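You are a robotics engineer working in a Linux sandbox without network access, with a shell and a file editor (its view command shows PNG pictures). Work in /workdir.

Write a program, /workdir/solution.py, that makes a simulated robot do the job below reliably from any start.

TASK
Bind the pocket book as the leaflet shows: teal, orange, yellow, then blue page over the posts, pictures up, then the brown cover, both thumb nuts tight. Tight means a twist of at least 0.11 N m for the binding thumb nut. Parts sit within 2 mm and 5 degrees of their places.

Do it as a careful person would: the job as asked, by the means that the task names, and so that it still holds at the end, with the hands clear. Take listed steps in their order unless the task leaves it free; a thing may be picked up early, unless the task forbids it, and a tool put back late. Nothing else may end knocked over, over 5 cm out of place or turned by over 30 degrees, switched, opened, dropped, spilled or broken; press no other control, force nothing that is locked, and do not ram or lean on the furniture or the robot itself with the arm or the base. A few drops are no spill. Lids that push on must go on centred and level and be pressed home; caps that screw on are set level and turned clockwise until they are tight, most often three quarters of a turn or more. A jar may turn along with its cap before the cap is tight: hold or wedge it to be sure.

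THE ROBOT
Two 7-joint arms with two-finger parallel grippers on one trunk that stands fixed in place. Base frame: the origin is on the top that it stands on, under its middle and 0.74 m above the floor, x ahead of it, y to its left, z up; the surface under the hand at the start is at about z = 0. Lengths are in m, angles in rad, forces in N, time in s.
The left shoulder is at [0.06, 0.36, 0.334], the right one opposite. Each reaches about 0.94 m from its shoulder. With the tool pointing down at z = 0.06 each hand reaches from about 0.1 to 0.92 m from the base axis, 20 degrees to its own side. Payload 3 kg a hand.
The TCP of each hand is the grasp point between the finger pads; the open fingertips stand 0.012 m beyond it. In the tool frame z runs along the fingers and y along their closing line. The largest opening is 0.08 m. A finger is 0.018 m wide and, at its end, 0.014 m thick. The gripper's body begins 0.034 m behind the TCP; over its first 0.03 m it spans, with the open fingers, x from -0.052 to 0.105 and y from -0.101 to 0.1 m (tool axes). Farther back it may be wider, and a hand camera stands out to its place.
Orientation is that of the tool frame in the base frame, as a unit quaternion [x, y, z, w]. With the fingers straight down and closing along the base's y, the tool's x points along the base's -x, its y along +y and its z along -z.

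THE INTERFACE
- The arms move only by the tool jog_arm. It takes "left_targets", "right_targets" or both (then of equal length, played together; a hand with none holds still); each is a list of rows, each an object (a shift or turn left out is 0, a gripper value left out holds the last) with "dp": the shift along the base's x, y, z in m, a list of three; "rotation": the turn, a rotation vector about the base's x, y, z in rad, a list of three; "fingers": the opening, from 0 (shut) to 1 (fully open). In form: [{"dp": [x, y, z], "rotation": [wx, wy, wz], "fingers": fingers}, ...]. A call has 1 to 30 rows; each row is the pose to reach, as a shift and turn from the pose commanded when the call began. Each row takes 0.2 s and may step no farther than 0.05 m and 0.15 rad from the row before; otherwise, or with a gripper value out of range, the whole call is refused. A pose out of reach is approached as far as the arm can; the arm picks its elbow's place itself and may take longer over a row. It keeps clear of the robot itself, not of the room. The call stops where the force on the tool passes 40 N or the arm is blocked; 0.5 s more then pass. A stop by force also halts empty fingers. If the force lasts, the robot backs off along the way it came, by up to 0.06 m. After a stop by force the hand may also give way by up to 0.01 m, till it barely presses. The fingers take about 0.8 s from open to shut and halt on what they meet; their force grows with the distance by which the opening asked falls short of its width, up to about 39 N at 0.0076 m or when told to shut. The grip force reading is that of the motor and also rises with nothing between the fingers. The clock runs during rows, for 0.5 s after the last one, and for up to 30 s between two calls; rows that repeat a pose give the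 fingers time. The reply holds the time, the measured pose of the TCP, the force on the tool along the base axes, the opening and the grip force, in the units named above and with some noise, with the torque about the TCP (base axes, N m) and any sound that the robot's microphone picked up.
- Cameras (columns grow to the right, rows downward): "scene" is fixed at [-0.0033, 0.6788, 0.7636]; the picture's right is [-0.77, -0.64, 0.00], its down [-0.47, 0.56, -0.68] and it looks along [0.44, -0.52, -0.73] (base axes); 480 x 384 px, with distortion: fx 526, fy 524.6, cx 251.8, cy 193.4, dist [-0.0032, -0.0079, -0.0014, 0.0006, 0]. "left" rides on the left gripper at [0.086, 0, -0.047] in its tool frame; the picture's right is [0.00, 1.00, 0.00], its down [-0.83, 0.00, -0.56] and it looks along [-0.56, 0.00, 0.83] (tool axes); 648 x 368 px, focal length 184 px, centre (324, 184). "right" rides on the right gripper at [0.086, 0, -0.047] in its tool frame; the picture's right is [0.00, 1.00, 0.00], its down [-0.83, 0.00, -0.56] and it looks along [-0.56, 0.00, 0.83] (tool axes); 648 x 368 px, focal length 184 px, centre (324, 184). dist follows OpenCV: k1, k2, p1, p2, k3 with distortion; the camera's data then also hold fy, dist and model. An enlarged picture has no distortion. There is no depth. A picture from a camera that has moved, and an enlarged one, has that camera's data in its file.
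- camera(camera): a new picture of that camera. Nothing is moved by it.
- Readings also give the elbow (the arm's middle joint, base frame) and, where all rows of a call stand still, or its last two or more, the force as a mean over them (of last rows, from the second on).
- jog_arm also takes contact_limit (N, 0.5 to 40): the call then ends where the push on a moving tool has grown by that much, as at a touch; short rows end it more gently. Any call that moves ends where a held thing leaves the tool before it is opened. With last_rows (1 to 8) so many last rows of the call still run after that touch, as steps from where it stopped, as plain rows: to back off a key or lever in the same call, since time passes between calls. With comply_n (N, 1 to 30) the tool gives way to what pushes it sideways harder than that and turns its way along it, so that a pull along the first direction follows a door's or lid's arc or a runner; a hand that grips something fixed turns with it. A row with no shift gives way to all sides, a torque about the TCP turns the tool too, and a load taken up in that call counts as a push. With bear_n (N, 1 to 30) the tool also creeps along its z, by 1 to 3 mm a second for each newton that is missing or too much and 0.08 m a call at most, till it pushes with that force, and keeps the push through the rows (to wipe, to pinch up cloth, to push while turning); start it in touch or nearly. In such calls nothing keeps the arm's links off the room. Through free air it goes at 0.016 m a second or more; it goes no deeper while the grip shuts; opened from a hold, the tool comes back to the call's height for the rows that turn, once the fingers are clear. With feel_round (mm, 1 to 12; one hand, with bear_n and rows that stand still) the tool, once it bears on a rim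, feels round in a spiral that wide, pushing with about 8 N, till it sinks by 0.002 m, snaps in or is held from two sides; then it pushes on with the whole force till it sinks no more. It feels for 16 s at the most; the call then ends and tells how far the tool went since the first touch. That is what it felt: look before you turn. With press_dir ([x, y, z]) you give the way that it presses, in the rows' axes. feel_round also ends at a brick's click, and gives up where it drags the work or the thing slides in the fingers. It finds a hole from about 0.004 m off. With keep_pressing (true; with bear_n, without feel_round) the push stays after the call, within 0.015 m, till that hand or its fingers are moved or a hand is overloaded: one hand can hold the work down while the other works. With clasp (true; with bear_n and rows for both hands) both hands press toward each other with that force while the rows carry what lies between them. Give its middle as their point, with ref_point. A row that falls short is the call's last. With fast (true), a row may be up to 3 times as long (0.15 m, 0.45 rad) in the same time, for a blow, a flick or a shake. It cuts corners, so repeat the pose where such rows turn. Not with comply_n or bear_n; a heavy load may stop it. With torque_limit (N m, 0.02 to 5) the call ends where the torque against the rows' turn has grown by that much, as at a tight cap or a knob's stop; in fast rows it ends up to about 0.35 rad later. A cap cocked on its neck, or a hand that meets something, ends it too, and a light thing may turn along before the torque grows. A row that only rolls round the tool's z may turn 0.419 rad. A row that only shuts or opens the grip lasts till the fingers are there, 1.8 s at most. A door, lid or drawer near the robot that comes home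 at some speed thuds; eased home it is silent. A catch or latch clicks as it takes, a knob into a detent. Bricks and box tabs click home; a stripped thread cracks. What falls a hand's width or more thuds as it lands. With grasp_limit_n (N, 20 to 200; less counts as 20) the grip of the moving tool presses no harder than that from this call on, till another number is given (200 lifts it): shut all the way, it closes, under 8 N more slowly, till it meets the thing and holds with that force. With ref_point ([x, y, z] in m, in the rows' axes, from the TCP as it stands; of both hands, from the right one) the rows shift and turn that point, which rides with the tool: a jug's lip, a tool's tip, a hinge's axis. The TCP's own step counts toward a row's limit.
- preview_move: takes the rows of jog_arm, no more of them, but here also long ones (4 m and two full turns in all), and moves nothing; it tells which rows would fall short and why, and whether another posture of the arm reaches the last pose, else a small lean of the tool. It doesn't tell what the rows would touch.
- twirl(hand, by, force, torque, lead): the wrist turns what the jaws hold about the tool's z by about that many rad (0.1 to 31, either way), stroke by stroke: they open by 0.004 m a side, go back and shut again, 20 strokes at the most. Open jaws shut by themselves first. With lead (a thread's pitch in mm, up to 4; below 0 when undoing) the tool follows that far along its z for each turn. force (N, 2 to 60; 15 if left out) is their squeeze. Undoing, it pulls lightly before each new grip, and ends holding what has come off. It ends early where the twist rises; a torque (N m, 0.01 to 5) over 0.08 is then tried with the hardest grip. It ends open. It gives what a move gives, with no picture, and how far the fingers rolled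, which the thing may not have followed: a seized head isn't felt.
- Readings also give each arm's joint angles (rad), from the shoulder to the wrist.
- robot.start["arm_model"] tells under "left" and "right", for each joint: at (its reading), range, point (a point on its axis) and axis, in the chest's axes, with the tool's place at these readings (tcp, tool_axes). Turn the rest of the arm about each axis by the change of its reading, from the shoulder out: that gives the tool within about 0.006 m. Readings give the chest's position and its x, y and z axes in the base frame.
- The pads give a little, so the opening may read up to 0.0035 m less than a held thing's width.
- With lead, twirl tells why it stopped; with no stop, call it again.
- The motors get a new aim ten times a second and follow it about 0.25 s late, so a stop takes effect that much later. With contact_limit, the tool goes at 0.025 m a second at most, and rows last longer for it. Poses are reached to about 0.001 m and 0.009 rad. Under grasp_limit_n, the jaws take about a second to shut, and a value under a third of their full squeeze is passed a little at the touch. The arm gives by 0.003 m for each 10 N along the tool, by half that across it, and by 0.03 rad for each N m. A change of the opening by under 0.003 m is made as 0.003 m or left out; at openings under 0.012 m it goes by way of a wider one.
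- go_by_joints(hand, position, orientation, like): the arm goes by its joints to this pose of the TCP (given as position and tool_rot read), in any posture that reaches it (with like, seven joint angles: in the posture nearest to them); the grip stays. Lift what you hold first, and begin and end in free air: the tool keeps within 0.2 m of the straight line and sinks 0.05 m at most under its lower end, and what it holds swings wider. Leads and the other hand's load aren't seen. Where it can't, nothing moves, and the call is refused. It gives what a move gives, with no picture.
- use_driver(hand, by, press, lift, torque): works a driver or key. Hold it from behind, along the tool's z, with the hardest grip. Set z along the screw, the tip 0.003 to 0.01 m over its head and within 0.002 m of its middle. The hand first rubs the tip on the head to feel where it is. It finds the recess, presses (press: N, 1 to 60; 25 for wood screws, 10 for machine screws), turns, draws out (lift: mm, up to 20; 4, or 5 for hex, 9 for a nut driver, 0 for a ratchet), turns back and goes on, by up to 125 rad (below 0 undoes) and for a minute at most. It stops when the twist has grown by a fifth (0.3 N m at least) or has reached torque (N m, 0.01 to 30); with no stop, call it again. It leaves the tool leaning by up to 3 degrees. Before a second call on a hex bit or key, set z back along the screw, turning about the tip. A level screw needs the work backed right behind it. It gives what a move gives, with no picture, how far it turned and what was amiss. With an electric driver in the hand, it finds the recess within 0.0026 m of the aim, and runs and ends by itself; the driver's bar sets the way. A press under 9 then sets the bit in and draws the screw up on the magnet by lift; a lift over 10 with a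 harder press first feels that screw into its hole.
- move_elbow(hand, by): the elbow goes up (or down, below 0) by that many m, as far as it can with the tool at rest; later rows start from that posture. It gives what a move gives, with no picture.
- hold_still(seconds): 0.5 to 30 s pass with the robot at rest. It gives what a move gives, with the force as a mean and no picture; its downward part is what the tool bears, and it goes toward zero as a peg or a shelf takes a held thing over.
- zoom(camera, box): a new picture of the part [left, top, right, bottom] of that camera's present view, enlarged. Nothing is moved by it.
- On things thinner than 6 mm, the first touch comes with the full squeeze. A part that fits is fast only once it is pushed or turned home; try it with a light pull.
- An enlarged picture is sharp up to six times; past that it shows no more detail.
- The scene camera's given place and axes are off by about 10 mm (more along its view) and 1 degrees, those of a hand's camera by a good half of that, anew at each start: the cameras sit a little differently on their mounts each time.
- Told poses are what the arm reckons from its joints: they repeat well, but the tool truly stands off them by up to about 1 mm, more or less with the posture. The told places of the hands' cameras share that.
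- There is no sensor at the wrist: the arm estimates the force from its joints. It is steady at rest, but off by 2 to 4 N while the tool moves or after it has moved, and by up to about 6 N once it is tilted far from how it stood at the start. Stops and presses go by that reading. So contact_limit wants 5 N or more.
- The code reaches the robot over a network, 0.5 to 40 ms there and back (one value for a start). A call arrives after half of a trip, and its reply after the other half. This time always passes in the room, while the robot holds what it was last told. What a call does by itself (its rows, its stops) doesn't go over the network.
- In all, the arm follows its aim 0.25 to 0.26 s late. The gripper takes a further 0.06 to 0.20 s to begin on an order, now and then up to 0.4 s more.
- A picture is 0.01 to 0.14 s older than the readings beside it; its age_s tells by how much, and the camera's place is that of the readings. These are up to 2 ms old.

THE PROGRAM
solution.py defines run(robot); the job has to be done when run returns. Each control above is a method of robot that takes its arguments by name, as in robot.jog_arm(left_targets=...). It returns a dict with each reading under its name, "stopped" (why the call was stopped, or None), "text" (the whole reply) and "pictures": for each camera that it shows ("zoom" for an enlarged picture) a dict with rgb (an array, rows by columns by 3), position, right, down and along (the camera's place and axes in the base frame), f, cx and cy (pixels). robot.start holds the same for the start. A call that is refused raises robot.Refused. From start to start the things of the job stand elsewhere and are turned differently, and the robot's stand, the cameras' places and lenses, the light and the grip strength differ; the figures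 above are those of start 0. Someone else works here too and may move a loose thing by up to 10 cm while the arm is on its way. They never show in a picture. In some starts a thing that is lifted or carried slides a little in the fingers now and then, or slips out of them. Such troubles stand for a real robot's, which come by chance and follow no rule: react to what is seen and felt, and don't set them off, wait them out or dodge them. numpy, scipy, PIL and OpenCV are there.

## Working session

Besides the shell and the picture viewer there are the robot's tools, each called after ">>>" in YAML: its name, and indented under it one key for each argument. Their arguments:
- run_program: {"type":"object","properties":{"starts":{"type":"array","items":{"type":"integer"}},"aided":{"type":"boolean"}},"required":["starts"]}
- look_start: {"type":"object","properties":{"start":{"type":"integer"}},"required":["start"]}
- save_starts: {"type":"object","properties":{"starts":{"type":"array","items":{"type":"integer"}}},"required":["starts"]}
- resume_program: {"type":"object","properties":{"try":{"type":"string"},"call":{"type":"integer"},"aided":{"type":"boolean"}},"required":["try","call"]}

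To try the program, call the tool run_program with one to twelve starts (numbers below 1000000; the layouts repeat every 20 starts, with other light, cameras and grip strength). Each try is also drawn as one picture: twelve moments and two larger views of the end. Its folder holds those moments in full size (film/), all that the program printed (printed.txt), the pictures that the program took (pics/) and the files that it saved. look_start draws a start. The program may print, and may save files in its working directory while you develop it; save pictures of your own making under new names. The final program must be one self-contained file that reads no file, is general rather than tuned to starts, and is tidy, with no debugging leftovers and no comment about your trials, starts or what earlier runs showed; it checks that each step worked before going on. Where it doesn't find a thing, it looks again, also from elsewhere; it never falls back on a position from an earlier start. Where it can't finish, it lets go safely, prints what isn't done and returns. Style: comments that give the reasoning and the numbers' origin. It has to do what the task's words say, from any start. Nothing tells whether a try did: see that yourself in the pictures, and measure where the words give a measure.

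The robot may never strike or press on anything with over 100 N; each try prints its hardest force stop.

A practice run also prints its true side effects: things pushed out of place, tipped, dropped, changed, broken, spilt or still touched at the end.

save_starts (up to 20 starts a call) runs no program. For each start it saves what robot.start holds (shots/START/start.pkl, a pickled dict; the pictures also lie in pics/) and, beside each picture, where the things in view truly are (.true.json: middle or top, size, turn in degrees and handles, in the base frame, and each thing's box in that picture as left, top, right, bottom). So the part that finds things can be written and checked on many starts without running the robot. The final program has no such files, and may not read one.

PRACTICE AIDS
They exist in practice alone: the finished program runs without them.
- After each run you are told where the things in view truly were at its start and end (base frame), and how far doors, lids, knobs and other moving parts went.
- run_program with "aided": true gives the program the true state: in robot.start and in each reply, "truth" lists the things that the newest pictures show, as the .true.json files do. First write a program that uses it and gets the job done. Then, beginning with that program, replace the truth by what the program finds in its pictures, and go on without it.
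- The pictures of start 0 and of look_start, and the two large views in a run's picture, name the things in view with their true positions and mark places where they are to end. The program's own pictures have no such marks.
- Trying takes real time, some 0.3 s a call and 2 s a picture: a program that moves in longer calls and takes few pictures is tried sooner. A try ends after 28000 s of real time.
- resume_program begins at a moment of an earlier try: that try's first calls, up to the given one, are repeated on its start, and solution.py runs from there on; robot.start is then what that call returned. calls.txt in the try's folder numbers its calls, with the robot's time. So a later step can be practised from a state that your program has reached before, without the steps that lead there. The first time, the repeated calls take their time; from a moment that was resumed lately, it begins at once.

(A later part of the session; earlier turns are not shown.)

```bash
cd /workdir; ls -R runs/002_start0; cat runs/002_start0/calls.txt; grep -n -i "rgb" runs/002_start0/printed.txt; head -30 runs/002_start0/printed.txt
```

```text
runs/002_start0:
calls.txt
explore.pkl
film
film.png
pics
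printed.txt
solution.py

runs/002_start0/film:
00_0s.png
01_0s.png
02_0s.png
03_6s.png
04_6s.png
05_6s.png
06_6s.png
07_6s.png
08_6s.png
09_10s.png
10_10s.png
11_10s.png

runs/002_start0/pics:
000_left.json
000_left.png
000_right.json
000_right.png
000_scene.json
000_scene.png
001_zoom.json
001_zoom.png
004_left.json
004_left.png
007_left.json
007_left.png
008_zoom.json
008_zoom.png
009_zoom.json
009_zoom.png
010_zoom.json
010_zoom.png
012_left.json
012_left.png
013_zoom.json
013_zoom.png
1 0.1 s zoom
2 2.0 s jog_arm
3 4.2 s jog_arm
4 4.2 s camera
5 5.8 s jog_arm
6 5.8 s camera
7 5.9 s zoom
8 5.9 s zoom
9 6.0 s zoom
10 8.0 s jog_arm
11 8.0 s camera
12 8.0 s zoom
13 10.0 s jog_arm
1:1.74 times; it has an f, cx and cy of its own {'position': array([-0.0033,  0.6788,  0.7636]), 'right': array([-0.7674, -0.6412,  0.    ]), 'down': array([-0.4701,  0.5626, -0.6801]), 'along': array([ 0.4361, -0.5219, -0.7331]), 'f': 915.4, 'cx': 312.8, 'cy': 337.3, 'age_s': 0.073, 'rgb': (384, 480, 3)}
71:2.04 times; it has an f, cx and cy of its own {'position': array([0.2444, 0.1251, 0.1479]), 'right': array([0.0016, 1.    , 0.001 ]), 'down': array([ 0.8265, -0.0019,  0.5629]), 'along': array([ 0.5629, -0.    , -0.8265]), 'f': 375.5, 'cx': 324.0, 'cy': 335.3, 'age_s': 0.04, 'rgb': (368, 648, 3)}
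72:2.04 times; it has an f, cx and cy of its own {'position': array([0.2444, 0.1251, 0.1479]), 'right': array([0.0016, 1.    , 0.001 ]), 'down': array([ 0.8265, -0.0018,  0.5629]), 'along': array([ 0.5629, -0.    , -0.8265]), 'f': 375.5, 'cx': 662.4, 'cy': 335.3, 'age_s': 0.033, 'rgb': (368, 648, 3)}
73:2.04 times; it has an f, cx and cy of its own {'position': array([0.2445, 0.1251, 0.1479]), 'right': array([0.0016, 1.    , 0.001 ]), 'down': array([ 0.8265, -0.0018,  0.5629]), 'along': array([ 0.5629, -0.    , -0.8265]), 'f': 375.5, 'cx': -14.4, 'cy': 335.3, 'age_s': 0.017, 'rgb': (368, 648, 3)}
1.74 times; it has an f, cx and cy of its own {'position': array([-0.0033,  0.6788,  0.7636]), 'right': array([-0.7674, -0.6412,  0.    ]), 'down': array([-0.4701,  0.5626, -0.6801]), 'along': array([ 0.4361, -0.5219, -0.7331]), 'f': 915.4, 'cx': 312.8, 'cy': 337.3, 'age_s': 0.073, 'rgb': (384, 480, 3)}
clock: 2.0
left_position: [0.3997, 0.3105, 0.2993]
left_tool_rot: [0.0, 1.0, 0.0, 0.0]
left_contact_force: [-0.1, 0.2, -2.2]
left_mean force: [-0.92, -0.12, -2.04]
left_torque: [0.01, -0.03, 0.11]
left_gripper_width: 0.08
left_grasp_force: 0.1
left_joint angles: [0.086, -0.613, 0.058, 2.742, 0.04, 1.012, 0.113]
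left_elbow: [-0.054, 0.3649, 0.64]
right_position: [0.5744, -0.1902, 0.3453]
right_tool_rot: [0.0, 1.0, 0.0, 0.0]
right_contact_force: [-0.3, -0.6, -0.2]
right_mean force: [-0.26, -0.58, -0.22]
right_torque: [0.06, 0.01, -0.03]
right_gripper_width: 0.08
right_grasp_force: 0.1
right_joint angles: [0.239, -0.028, 0.079, 2.066, 0.003, 1.103, 0.316]
right_elbow: [0.1298, -0.3359, 0.652]
left joints allow a turn about the tool's z of: [4.712, -2.793]
chest position: [0.0001, 0.0002, 0.334]
chest axes: [[1.0, 0.0001, 0.0], [-0.0001, 1.0, 0.0], [0.0, 0.0, 1.0]]
['stopped', 'text', 'clock', 'left_position', 'left_tool_rot', 'left_contact_force', 'left_mean force', 'left_torque', 'left_gripper_width', 'left_grasp_force', 'left_joint angles', 'left_elbow', 'right_position', 'right_tool_rot', 'right_contact_force', 'right_mean force', 'right_torque', 'right_gripper_width', 'right_grasp_force', 'right_joint angles', 'right_elbow', "left joints allow a turn about the tool's z of", 'chest position', 'chest axes', 'truth', 'pictures'] []
clock: 4.2
left_position: [0.3799, 0.1243, 0.2005]
left_tool_rot: [0.0, 1.0, 0.0, 0.0]
left_contact_force: [-1.1, -0.4, -1.4]
left_mean force: [-0.82, -0.91, -1.02]
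left_torque: [-0.05, -0.08, -0.01]
```

View /workdir/runs/002_start0/film.png

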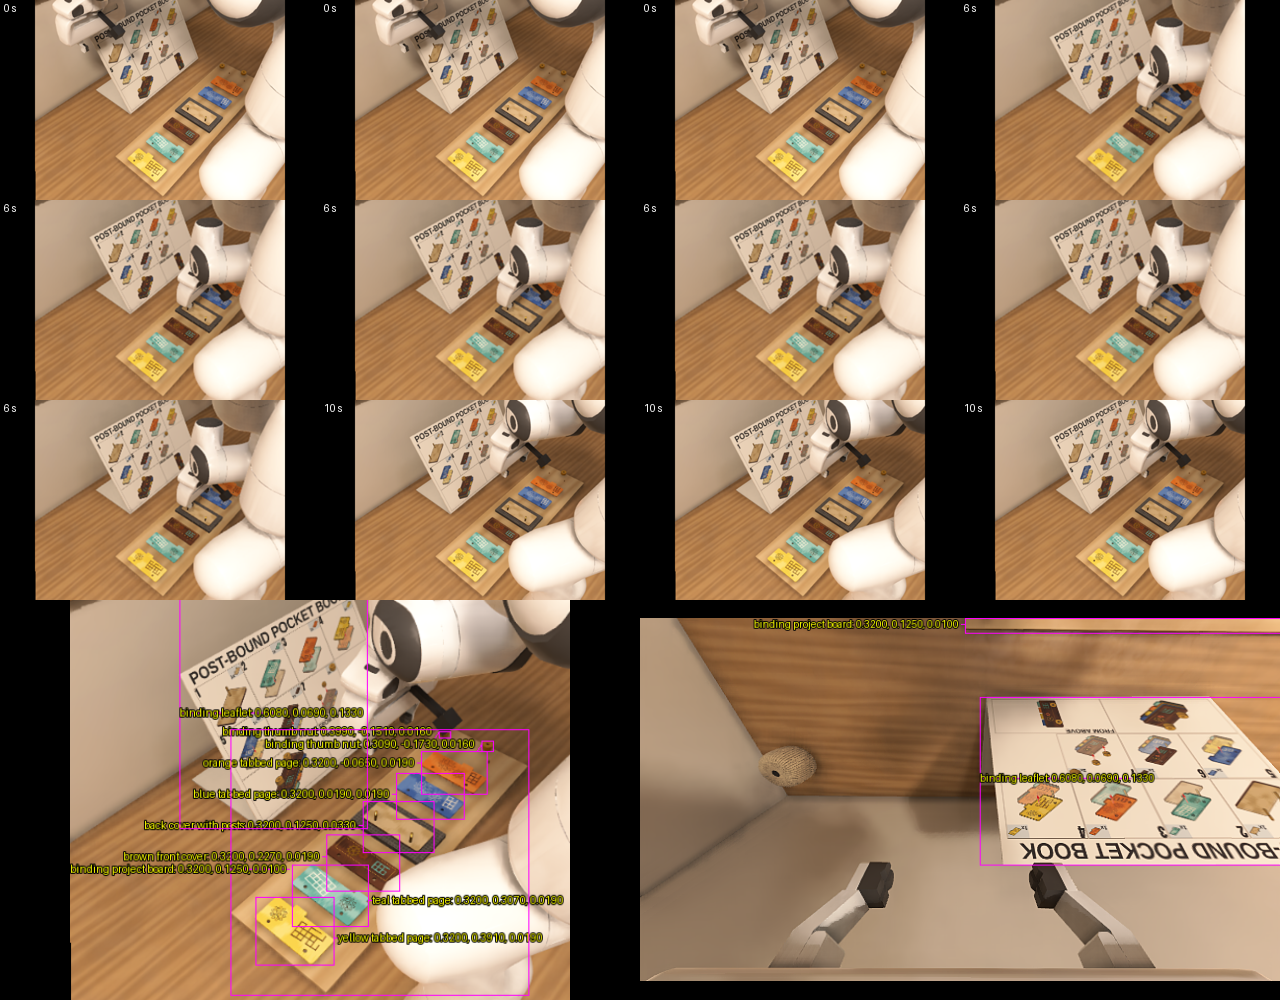

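```bash
cd /workdir/runs/002_start0/pics; python3 -c "
from PIL import Image
fs=['004_left','007_left','008_zoom','009_zoom','010_zoom','013_zoom']
W=Image.new('RGB',(648*2,368*3))
for i,f in enumerate(fs):
    W.paste(Image.open(f+'.png').rotate(180),((i%2)*648,(i//2)*368))
W.save('/tmp/m.png')
"
```

```text
(no output)
```

View /tmp/m.png

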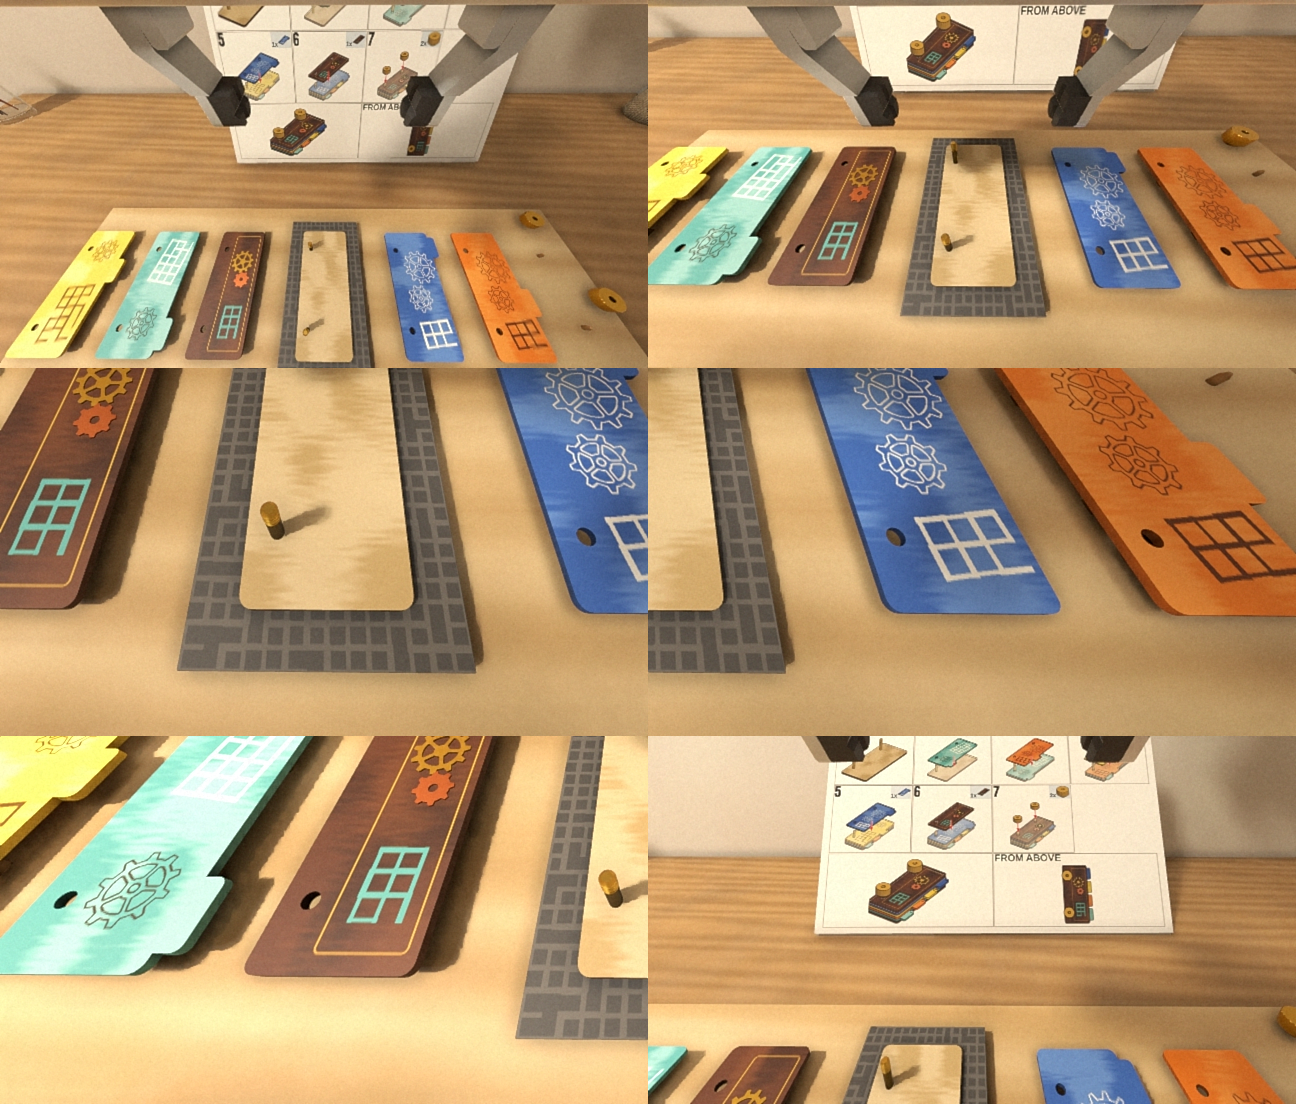

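```bash
cd /workdir; python3 -c "
import pickle, numpy as np
from scipy.spatial.transform import Rotation as Rot
np.set_printoptions(precision=4,suppress=True,linewidth=200)
for i in range(20):
    d=pickle.load(open(f'shots/{i}/start.pkl','rb'))
    s=''
    for h in ('left','right'):
        p=d['pictures'][h]; R=Rot.from_quat(d[h+'_tool_rot']).as_matrix()
        s+=f\" {p['rgb'].shape[:2]} f={p['f']} {p['cx']} {p['cy']} {p.get('dist')} {R.T@(p['position']-np.array(d[h+'_position']))} {R.T@p['along']}\"
    p=d['pictures']['scene']
    print(i,s,p['rgb'].shape,p['f'],p.get('model'))
"
cat > solution.py <<'EOF'
import numpy as np, pickle
from scipy.spatial.transform import Rotation as Rot

def run(robot):
    st = {'r': robot.start}
    out = []
    def go(hand, p, R=None, fingers=None):
        r = st['r']
        p0 = np.array(r[hand+'_position']); R0 = Rot.from_quat(r[hand+'_tool_rot'])
        dp = np.array(p) - p0
        w = (R*R0.inv()).as_rotvec() if R is not None else np.zeros(3)
        n = int(max(1, np.ceil(np.linalg.norm(dp)/0.04), np.ceil(np.linalg.norm(w)/0.13)))
        rows = [dict(dp=list(dp*(i+1)/n), rotation=list(w*(i+1)/n)) for i in range(n)]
        if fingers is not None:
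            for x in rows: x['fingers'] = fingers
        rows += [rows[-1]]*3
        st['r'] = r = robot.jog_arm(**{hand+'_targets': rows})
        print(hand, np.round(p,4), r[hand+'_position'], r[hand+'_tool_rot'], r[hand+'_joint angles'], r['stopped'])
        return r
    def look(hand, pt, rad, tag):
        # zoom on a point
        r = st['r']
        R = Rot.from_quat(r[hand+'_tool_rot']).as_matrix()
        c = np.array(r[hand+'_position']) + R@[0.0858,0,-0.0474]
        A = np.array([[0,1,0],[-0.8265,0,-0.5629],[-0.5629,0,0.8265]])@R.T
        q = A@(np.array(pt)-c)
        u = 324+183.7*q[0]/q[2]; v = 184+183.7*q[1]/q[2]; s = 183.7*rad/q[2]
        box = [int(max(0,u-s)),int(max(0,v-s)),int(min(648,u+s)),int(min(368,v+s))]
        try:
            z = robot.zoom(camera=hand, box=box)
        except robot.Refused as e:
            print('refused', box, e); return
        out.append((tag, hand, z, r))
        print(tag, box, z['text'])
    down = Rot.from_quat([0,1,0,0])
    def campose(target, dist, elev, az=0.0):
        # tool pose whose camera looks at target from elevation elev (rad), azimuth az
        R = Rot.from_rotvec([0,0,az])*Rot.from_rotvec([0,elev-0.9728,0])*down
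        d = R.apply([-0.5629,0,0.8265])
        c = np.array(target)-dist*d
        return c-R.apply([0.0858,0,-0.0474]), R
    go('left', [0.40,0.31,0.3], down)
    for nm,y in (('yellow',.391),('teal',.307),('brown',.227),('back',.125),('blue',.019),('orange',-.065)):
        p,R = campose([0.32,y,0.02],0.17,np.pi/2,-np.pi/2*0)
        go('left',p,R)
        look('left',[0.32,y,0.02],0.07,nm+'_top')
        look('left',[0.29,y,0.02],0.035,nm+'_topA')
        look('left',[0.35,y,0.02],0.035,nm+'_topB')
    go('left',[0.33,0.125,0.15],down)
    for az in (0,-0.8,-1.57):
        R = Rot.from_rotvec([0,0,az])*down
        go('left', np.array([0.32,0.14,0.066])+R.apply([-0.03,0,0]), R)
        look('left',[0.32,0.125,0.03],0.08,'back_side')
        look('left',[0.285,0.138,0.035],0.02,'postA')
        look('left',[0.355,0.138,0.035],0.02,'postB')
    go('left',[0.33,0.125,0.15],down)
    go('left',[0.28,0.125,0.06],down)
    go('left',[0.23,0.125,0.035],down)
    look('left',[0.27,0.125,0.02],0.04,'lowback')
    look('left',[0.27,0.02,0.02],0.04,'lowblue')
    look('left',[0.27,0.227,0.02],0.04,'lowbrown')
    go('left',[0.23,0.125,0.15],down)
    go('left',[0.33,0.3,0.2],down)
    go('right',[0.42,-0.19,0.3],down)
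    go('right',[0.33,-0.173,0.15],down)
    go('right',[0.34,-0.173,0.05],down)
    look('right',[0.309,-0.173,0.016],0.02,'nutA')
    look('right',[0.399,-0.151,0.016],0.025,'nutB')
    go('right',[0.28,-0.173,0.05],down)
    go('right',[0.27,-0.173,0.025],down)
    look('right',[0.309,-0.173,0.016],0.02,'nutA')
    look('right',[0.27,-0.065,0.016],0.04,'loworange')
    go('right',[0.27,-0.173,0.15],down)
    pickle.dump(out, open('explore.pkl','wb'))
EOF
```

```text
0  (368, 648) f=183.7 324.0 184.0 None [ 0.0857  0.     -0.0474] [-0.5629  0.      0.8265] (368, 648) f=183.7 324.0 184.0 None [ 0.0863 -0.0008 -0.047 ] [-0.5632  0.0003  0.8263] (384, 480, 3) 526.0 radial
1  (368, 648) f=183.7 324.0 184.0 None [ 0.0861 -0.0003 -0.0472] [-0.563  -0.0016  0.8264] (368, 648) f=183.7 324.0 184.0 None [ 0.0864  0.0007 -0.0474] [-0.5632 -0.0013  0.8263] (384, 480, 3) 391.1 radial
2  (368, 648) f=183.7 324.0 184.0 None [ 0.0855  0.0001 -0.0477] [-0.5614  0.0015  0.8275] (368, 648) f=183.7 324.0 184.0 None [ 0.0868 -0.0004 -0.0471] [-0.5621  0.001   0.827 ] (384, 480, 3) 515.3 radial
3  (368, 648) f=183.7 324.0 184.0 None [ 0.0857  0.0004 -0.047 ] [-0.5621 -0.0008  0.8271] (368, 648) f=183.7 324.0 184.0 None [ 0.0846  0.     -0.0475] [-0.5623 -0.0006  0.827 ] (384, 480, 3) 435.8 radial
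4  (368, 648) f=183.7 324.0 184.0 None [ 0.0857 -0.0003 -0.0469] [-0.5619  0.0003  0.8273] (368, 648) f=183.7 324.0 184.0 None [ 0.0867 -0.001  -0.0471] [-0.5601 -0.0002  0.8284] (384, 480, 3) 448.2 radial
5  (368, 648) f=183.7 324.0 184.0 None [ 0.0858  0.0001 -0.0473] [-0.5619 -0.      0.8272] (368, 648) f=183.7 324.0 184.0 None [ 0.0855 -0.0009 -0.0473] [-0.5621  0.0007  0.8272] (384, 480, 3) 431.7 radial
6  (368, 648) f=183.7 324.0 184.0 None [ 0.0858 -0.0003 -0.0475] [-0.5634 -0.0014  0.8262] (368, 648) f=183.7 324.0 184.0 None [ 0.0872 -0.0001 -0.0471] [-0.5634 -0.0027  0.8262] (384, 480, 3) 427.6 radial
7  (368, 648) f=183.7 324.0 184.0 None [ 0.0858 -0.0003 -0.0473] [-0.5611 -0.0014  0.8277] (368, 648) f=183.7 324.0 184.0 None [ 0.0868 -0.0005 -0.0471] [-0.5624  0.0006  0.8268] (384, 480, 3) 491.3 radial
8  (368, 648) f=183.7 324.0 184.0 None [ 0.0856 -0.0002 -0.0473] [-0.5629  0.0008  0.8266] (368, 648) f=183.7 324.0 184.0 None [ 0.0867  0.0001 -0.0471] [-0.5621 -0.0004  0.827 ] (384, 480, 3) 474.8 radial
9  (368, 648) f=183.7 324.0 184.0 None [ 0.0856 -0.0003 -0.0473] [-0.5624  0.0002  0.8269] (368, 648) f=183.7 324.0 184.0 None [ 0.0869 -0.0002 -0.0473] [-0.5619  0.0008  0.8272] (384, 480, 3) 441.8 radial
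10  (368, 648) f=183.7 324.0 184.0 None [ 0.0857  0.     -0.047 ] [-0.5622  0.001   0.827 ] (368, 648) f=183.7 324.0 184.0 None [ 0.085  -0.0008 -0.0472] [-0.5622  0.0014  0.827 ] (384, 480, 3) 512.0 radial
11  (368, 648) f=183.7 324.0 184.0 None [ 0.0862  0.0002 -0.0474] [-0.5643 -0.0004  0.8255] (368, 648) f=183.7 324.0 184.0 None [ 0.0869  0.0002 -0.047 ] [-0.5647  0.0003  0.8254] (384, 480, 3) 528.8 radial
12  (368, 648) f=183.7 324.0 184.0 None [ 0.0855  0.0004 -0.0471] [-0.5622  0.0012  0.827 ] (368, 648) f=183.7 324.0 184.0 None [ 0.085  -0.0002 -0.0472] [-0.5635  0.0003  0.8262] (384, 480, 3) 526.0 radial
13  (368, 648) f=183.7 324.0 184.0 None [ 0.0856 -0.0001 -0.0473] [-0.5621  0.0007  0.827 ] (368, 648) f=183.7 324.0 184.0 None [ 0.0852 -0.0011 -0.0473] [-0.5623 -0.0005  0.827 ] (384, 480, 3) 499.0 radial
14  (368, 648) f=183.7 324.0 184.0 None [ 0.0857 -0.0001 -0.0472] [-0.5625 -0.0001  0.8268] (368, 648) f=183.7 324.0 184.0 None [ 0.0854 -0.0012 -0.0473] [-0.5626  0.0006  0.8267] (384, 480, 3) 402.6 radial
15  (368, 648) f=183.7 324.0 184.0 None [ 0.0904  0.0004 -0.0439] [-0.5623  0.001   0.827 ] (368, 648) f=183.7 324.0 184.0 None [ 0.0855 -0.0014 -0.0471] [-0.5622  0.0007  0.827 ] (384, 480, 3) 224.4 radial
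16  (368, 648) f=183.7 324.0 184.0 None [ 0.0856  0.0001 -0.0472] [-0.5629 -0.0007  0.8265] (368, 648) f=183.7 324.0 184.0 None [ 0.0855 -0.001  -0.0469] [-0.5624 -0.0004  0.8269] (384, 480, 3) 528.8 radial
17  (368, 648) f=183.7 324.0 184.0 None [ 0.0858  0.     -0.0475] [-0.5624  0.0003  0.8268] (368, 648) f=183.7 324.0 184.0 None [ 0.0866  0.0002 -0.0472] [-0.5632  0.0008  0.8263] (384, 480, 3) 416.5 radial
18  (368, 648) f=183.7 324.0 184.0 None [ 0.0856  0.0001 -0.0473] [-0.5614  0.      0.8275] (368, 648) f=183.7 324.0 184.0 None [ 0.0848 -0.0006 -0.0472] [-0.5618  0.0003  0.8272] (384, 480, 3) 528.8 radial
19  (368, 648) f=183.7 324.0 184.0 None [ 0.0855  0.     -0.0475] [-0.5622  0.001   0.827 ] (368, 648) f=183.7 324.0 184.0 None [ 0.085  -0.0006 -0.0473] [-0.5628  0.0004  0.8265] (384, 480, 3) 526.0 radial
```

>>> run_program:
  starts: [0]
  aided: true

```text
start 0: the program ran to its end; ended at 44 s after 56 calls; force stops 0; side effects: none; picture: runs/003_start0/film.png
truly, at the start (base frame, m): back cover with posts middle [0.32, 0.125, 0.033], turned -90.0 degrees; teal tabbed page middle [0.32, 0.307, 0.019], turned -90.0 degrees; orange tabbed page middle [0.32, -0.065, 0.019], turned -90.0 degrees; yellow tabbed page middle [0.32, 0.391, 0.019], turned -90.0 degrees; blue tabbed page middle [0.32, 0.019, 0.019], turned -90.0 degrees; brown front cover middle [0.32, 0.227, 0.019], turned -90.0 degrees; binding thumb nut middle [0.309, -0.173, 0.016], turned -158.0 degrees; binding thumb nut middle [0.399, -0.151, 0.016], turned 45.0 degrees; binding leaflet middle [0.608, 0.069, 0.133], turned -89.0 degrees; binding project board middle [0.32, 0.125, 0.01], turned -90.0 degrees
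truly, at the end (base frame, m): back cover with posts middle [0.32, 0.125, 0.033], turned -90.0 degrees; teal tabbed page middle [0.32, 0.307, 0.019], turned -90.0 degrees; orange tabbed page middle [0.32, -0.065, 0.019], turned -90.0 degrees; yellow tabbed page middle [0.32, 0.391, 0.019], turned -90.0 degrees; blue tabbed page middle [0.32, 0.019, 0.019], turned -90.0 degrees; brown front cover middle [0.32, 0.227, 0.019], turned -90.0 degrees; binding thumb nut middle [0.309, -0.173, 0.016], turned -158.0 degrees; binding thumb nut middle [0.399, -0.151, 0.016], turned 45.0 degrees; binding project board middle [0.32, 0.125, 0.01], turned -90.0 degrees; binding leaflet middle [0.608, 0.069, 0.133], turned -89.0 degrees
s an f, cx and cy of its own
postA [220, 100, 308, 188] 4.18 times; it has an f, cx and cy of its own
postB [329, 188, 395, 254] 5.57 times; it has an f, cx and cy of its own
left [0.32  0.11  0.066] [0.3198, 0.1102, 0.0663] [0.708, 0.706, 0.0, -0.001] [0.136, 0.161, 0.527, 2.815, -0.414, 0.204, -0.513] None
back_side [189, 68, 458, 338] 1.36 times; it has an f, cx and cy of its own
postA [221, 153, 296, 228] 4.91 times; it has an f, cx and cy of its own
postB [352, 153, 427, 228] 4.91 times; it has an f, cx and cy of its own
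left [0.33  0.125 0.15 ] [0.3298, 0.1248, 0.1497] [0.001, 1.0, 0.001, -0.001] [0.124, -0.234, 0.661, 2.848, 0.3, 0.501, 0.504] None
left [0.28  0.125 0.06 ] [0.2806, 0.125, 0.0599] [-0.001, 1.0, 0.0, -0.001] [0.187, 0.122, 0.497, 2.923, -0.466, 0.126, 1.145] None
left [0.23  0.125 0.035] [0.2298, 0.1249, 0.035] [-0.002, 1.0, -0.001, 0.001] [0.684, 0.213, 0.007, 2.925, -0.977, 0.002, 1.672] None
lowback [263, 227, 383, 347] 3.07 times; it has an f, cx and cy of its own
lowblue [106, 226, 226, 346] 3.07 times; it has an f, cx and cy of its own
lowbrown [416, 228, 536, 347] 3.09 times; it has an f, cx and cy of its own
left [0.23  0.125 0.15 ] [0.2296, 0.1256, 0.064] [-0.002, 1.0, -0.001, 0.001] [0.236, 0.037, 0.623, 3.035, -0.272, 0.077, 1.133] None
left [0.33 0.3  0.2 ] [0.2304, 0.126, 0.0652] [-0.001, 1.0, -0.001, 0.002] [0.133, 0.031, 0.723, 3.037, -0.281, 0.082, 1.136] None
right [ 0.42 -0.19  0.3 ] [0.4201, -0.19, 0.3003] [0.0, 1.0, 0.0, 0.0] [0.3, -0.422, 0.138, 2.59, 0.068, 0.972, 0.386] None
right [ 0.33  -0.173  0.15 ] [0.3295, -0.173, 0.1499] [0.0, 1.0, 0.0, 0.0] [0.391, -0.291, 0.258, 2.946, 0.159, 0.482, 0.497] None
right [ 0.34  -0.173  0.05 ] [0.3405, -0.1723, 0.0504] [0.0, 1.0, 0.0, 0.0] [0.377, 0.168, 0.145, 2.883, -0.253, 0.096, 0.771] None
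nutA [285, 144, 360, 219] 4.91 times; it has an f, cx and cy of its own
nutB [319, 243, 381, 305] 5.93 times; it has an f, cx and cy of its own
right [ 0.28  -0.173  0.05 ] [0.2797, -0.1733, 0.0494] [0.0, 1.0, 0.0, 0.0] [0.567, 0.106, 0.042, 3.021, -0.318, 0.014, 0.925] None
right [ 0.27  -0.173  0.025] [0.2703, -0.1725, 0.0253] [0.0, 1.0, 0.0, 0.0] [0.78, 0.234, -0.141, 3.009, -0.318, -0.105, 0.958] None
nutA [291, 264, 354, 326] 5.93 times; it has an f, cx and cy of its own
loworange [454, 181, 609, 336] 2.37 times; it has an f, cx and cy of its own
right [ 0.27  -0.173  0.15 ] [0.2701, -0.1734, 0.0579] [0.0, 1.0, 0.0, 0.001] [0.117, 0.066, 0.436, 3.033, -0.562, 0.054, 1.114] None
```

```bash
cd /workdir; head -50 runs/003_start0/printed.txt | cut -c1-200; python3 -c "
import pickle
from PIL import Image
o=pickle.load(open('runs/003_start0/explore.pkl','rb'))
print([ (i,t[0]) for i,t in enumerate(o)])
def sheet(idx,name):
    W=Image.new('RGB',(648*3,368*((len(idx)+2)//3)))
    for k,i in enumerate(idx):
        W.paste(Image.fromarray(o[i][2]['pictures']['zoom']['rgb']).rotate(180),((k%3)*648,(k//3)*368))
    W.save(name)
sheet([0,3,6,9,12,15],'/tmp/a.png')
sheet(list(range(18,len(o))),'/tmp/b.png')
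"
```

```text
left [0.4  0.31 0.3 ] [0.3999, 0.3101, 0.2996] [0.0, 1.0, 0.0, 0.0] [0.087, -0.613, 0.059, 2.74, 0.04, 1.014, 0.113] None
left [0.3642 0.391  0.1025] [0.3642, 0.3908, 0.1023] [0.001, 0.956, 0.0, -0.295] [-0.016, 0.108, -0.061, 2.611, -0.044, 1.019, -0.045] None
yellow_top [248, 108, 399, 259] 2.44 times; it has an f, cx and cy of its own
yellow_topA [286, 113, 361, 189] 4.84 times; it has an f, cx and cy of its own
yellow_topB [286, 178, 362, 254] 4.84 times; it has an f, cx and cy of its own
left [0.3642 0.307  0.1025] [0.3641, 0.307, 0.1032] [0.0, 0.956, 0.0, -0.294] [0.086, 0.112, 0.047, 2.604, 0.084, 1.021, 0.07] None
teal_top [248, 108, 399, 259] 2.44 times; it has an f, cx and cy of its own
teal_topA [286, 114, 361, 189] 4.91 times; it has an f, cx and cy of its own
teal_topB [286, 178, 361, 254] 4.84 times; it has an f, cx and cy of its own
left [0.3642 0.227  0.1025] [0.3645, 0.2271, 0.1024] [0.001, 0.956, 0.0, -0.294] [0.178, 0.154, 0.145, 2.546, 0.188, 1.021, 0.182] None
brown_top [248, 107, 399, 259] 2.42 times; it has an f, cx and cy of its own
brown_topA [285, 113, 361, 189] 4.84 times; it has an f, cx and cy of its own
brown_topB [286, 178, 361, 253] 4.91 times; it has an f, cx and cy of its own
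left [0.3642 0.125  0.1025] [0.3636, 0.1252, 0.1024] [0.0, 0.956, 0.0, -0.294] [0.286, 0.248, 0.248, 2.417, 0.278, 1.026, 0.333] None
back_top [248, 108, 399, 260] 2.42 times; it has an f, cx and cy of its own
back_topA [285, 114, 361, 189] 4.91 times; it has an f, cx and cy of its own
back_topB [285, 179, 361, 254] 4.91 times; it has an f, cx and cy of its own
left [0.3642 0.019  0.1025] [0.3642, 0.0188, 0.1023] [0.0, 0.956, 0.0, -0.294] [0.396, 0.389, 0.319, 2.21, 0.304, 1.045, 0.503] None
blue_top [248, 108, 399, 259] 2.44 times; it has an f, cx and cy of its own
blue_topA [286, 113, 362, 189] 4.84 times; it has an f, cx and cy of its own
blue_topB [286, 178, 362, 254] 4.84 times; it has an f, cx and cy of its own
left [ 0.3642 -0.065   0.1025] [0.3646, -0.065, 0.1024] [-0.003, 0.955, 0.001, -0.296] [0.489, 0.529, 0.347, 1.998, 0.291, 1.084, 0.641] None
orange_top [248, 108, 399, 259] 2.44 times; it has an f, cx and cy of its own
orange_topA [286, 113, 361, 189] 4.84 times; it has an f, cx and cy of its own
orange_topB [285, 178, 361, 254] 4.84 times; it has an f, cx and cy of its own
left [0.33  0.125 0.15 ] [0.3296, 0.125, 0.1503] [0.003, 1.0, -0.001, -0.003] [0.445, -0.202, 0.3, 2.854, 0.14, 0.489, 0.611] None
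left [0.35  0.14  0.066] [0.3498, 0.1401, 0.0657] [-0.001, 1.0, 0.0, 0.002] [0.37, 0.145, 0.23, 2.819, -0.192, 0.182, 0.791] None
back_side [149, 36, 443, 329] 1.26 times; it has an f, cx and cy of its own
postA [270, 71, 367, 168] 3.79 times; it has an f, cx and cy of its own
postB [288, 201, 352, 265] 5.75 times; it has an f, cx and cy of its own
left [0.3409 0.1185 0.066 ] [0.3417, 0.1184, 0.0665] [0.388, 0.922, 0.0, 0.002] [0.26, 0.164, 0.374, 2.793, -0.311, 0.201, 0.138] None
back_side [166, 58, 443, 334] 1.33 times; it has an f, cx and cy of its own
postA [220, 100, 308, 188] 4.18 times; it has an f, cx and cy of its own
postB [329, 188, 395, 254] 5.57 times; it has an f, cx and cy of its own
left [0.32  0.11  0.066] [0.3198, 0.1102, 0.0663] [0.708, 0.706, 0.0, -0.001] [0.136, 0.161, 0.527, 2.815, -0.414, 0.204, -0.513] None
back_side [189, 68, 458, 338] 1.36 times; it has an f, cx and cy of its own
postA [221, 153, 296, 228] 4.91 times; it has an f, cx and cy of its own
postB [352, 153, 427, 228] 4.91 times; it has an f, cx and cy of its own
left [0.33  0.125 0.15 ] [0.3298, 0.1248, 0.1497] [0.001, 1.0, 0.001, -0.001] [0.124, -0.234, 0.661, 2.848, 0.3, 0.501, 0.504] None
left [0.28  0.125 0.06 ] [0.2806, 0.125, 0.0599] [-0.001, 1.0, 0.0, -0.001] [0.187, 0.122, 0.497, 2.923, -0.466, 0.126, 1.145] None
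left [0.23  0.125 0.035] [0.2298, 0.1249, 0.035] [-0.002, 1.0, -0.001, 0.001] [0.684, 0.213, 0.007, 2.925, -0.977, 0.002, 1.672] None
lowback [263, 227, 383, 347] 3.07 times; it has an f, cx and cy of its own
lowblue [106, 226, 226, 346] 3.07 times; it has an f, cx and cy of its own
lowbrown [416, 228, 536, 347] 3.09 times; it has an f, cx and cy of its own
left [0.23  0.125 0.15 ] [0.2296, 0.1256, 0.064] [-0.002, 1.0, -0.001, 0.001] [0.236, 0.037, 0.623, 3.035, -0.272, 0.077, 1.133] None
left [0.33 0.3  0.2 ] [0.2304, 0.126, 0.0652] [-0.001, 1.0, -0.001, 0.002] [0.133, 0.031, 0.723, 3.037, -0.281, 0.082, 1.136] None
right [ 0.42 -0.19  0.3 ] [0.4201, -0.19, 0.3003] [0.0, 1.0, 0.0, 0.0] [0.3, -0.422, 0.138, 2.59, 0.068, 0.972, 0.386] None
right [ 0.33  -0.173  0.15 ] [0.3295, -0.173, 0.1499] [0.0, 1.0, 0.0, 0.0] [0.391, -0.291, 0.258, 2.946, 0.159, 0.482, 0.497] None
right [ 0.34  -0.173  0.05 ] [0.3405, -0.1723, 0.0504] [0.0, 1.0, 0.0, 0.0] [0.377, 0.168, 0.145, 2.883, -0.253, 0.096, 0.771] None
nutA [285, 144, 360, 219] 4.91 times; it has an f, cx and cy of its own
[(0, 'yellow_top'), (1, 'yellow_topA'), (2, 'yellow_topB'), (3, 'teal_top'), (4, 'teal_topA'), (5, 'teal_topB'), (6, 'brown_top'), (7, 'brown_topA'), (8, 'brown_topB'), (9, 'back_top'), (10, 'back_topA'), (11, 'back_topB'), (12, 'blue_top'), (13, 'blue_topA'), (14, 'blue_topB'), (15, 'orange_top'), (16, 'orange_topA'), (17, 'orange_topB'), (18, 'back_side'), (19, 'postA'), (20, 'postB'), (21, 'back_side'), (22, 'postA'), (23, 'postB'), (24, 'back_side'), (25, 'postA'), (26, 'postB'), (27, 'lowback'), (28, 'lowblue'), (29, 'lowbrown'), (30, 'nutA'), (31, 'nutB'), (32, 'nutA'), (33, 'loworange')]
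```

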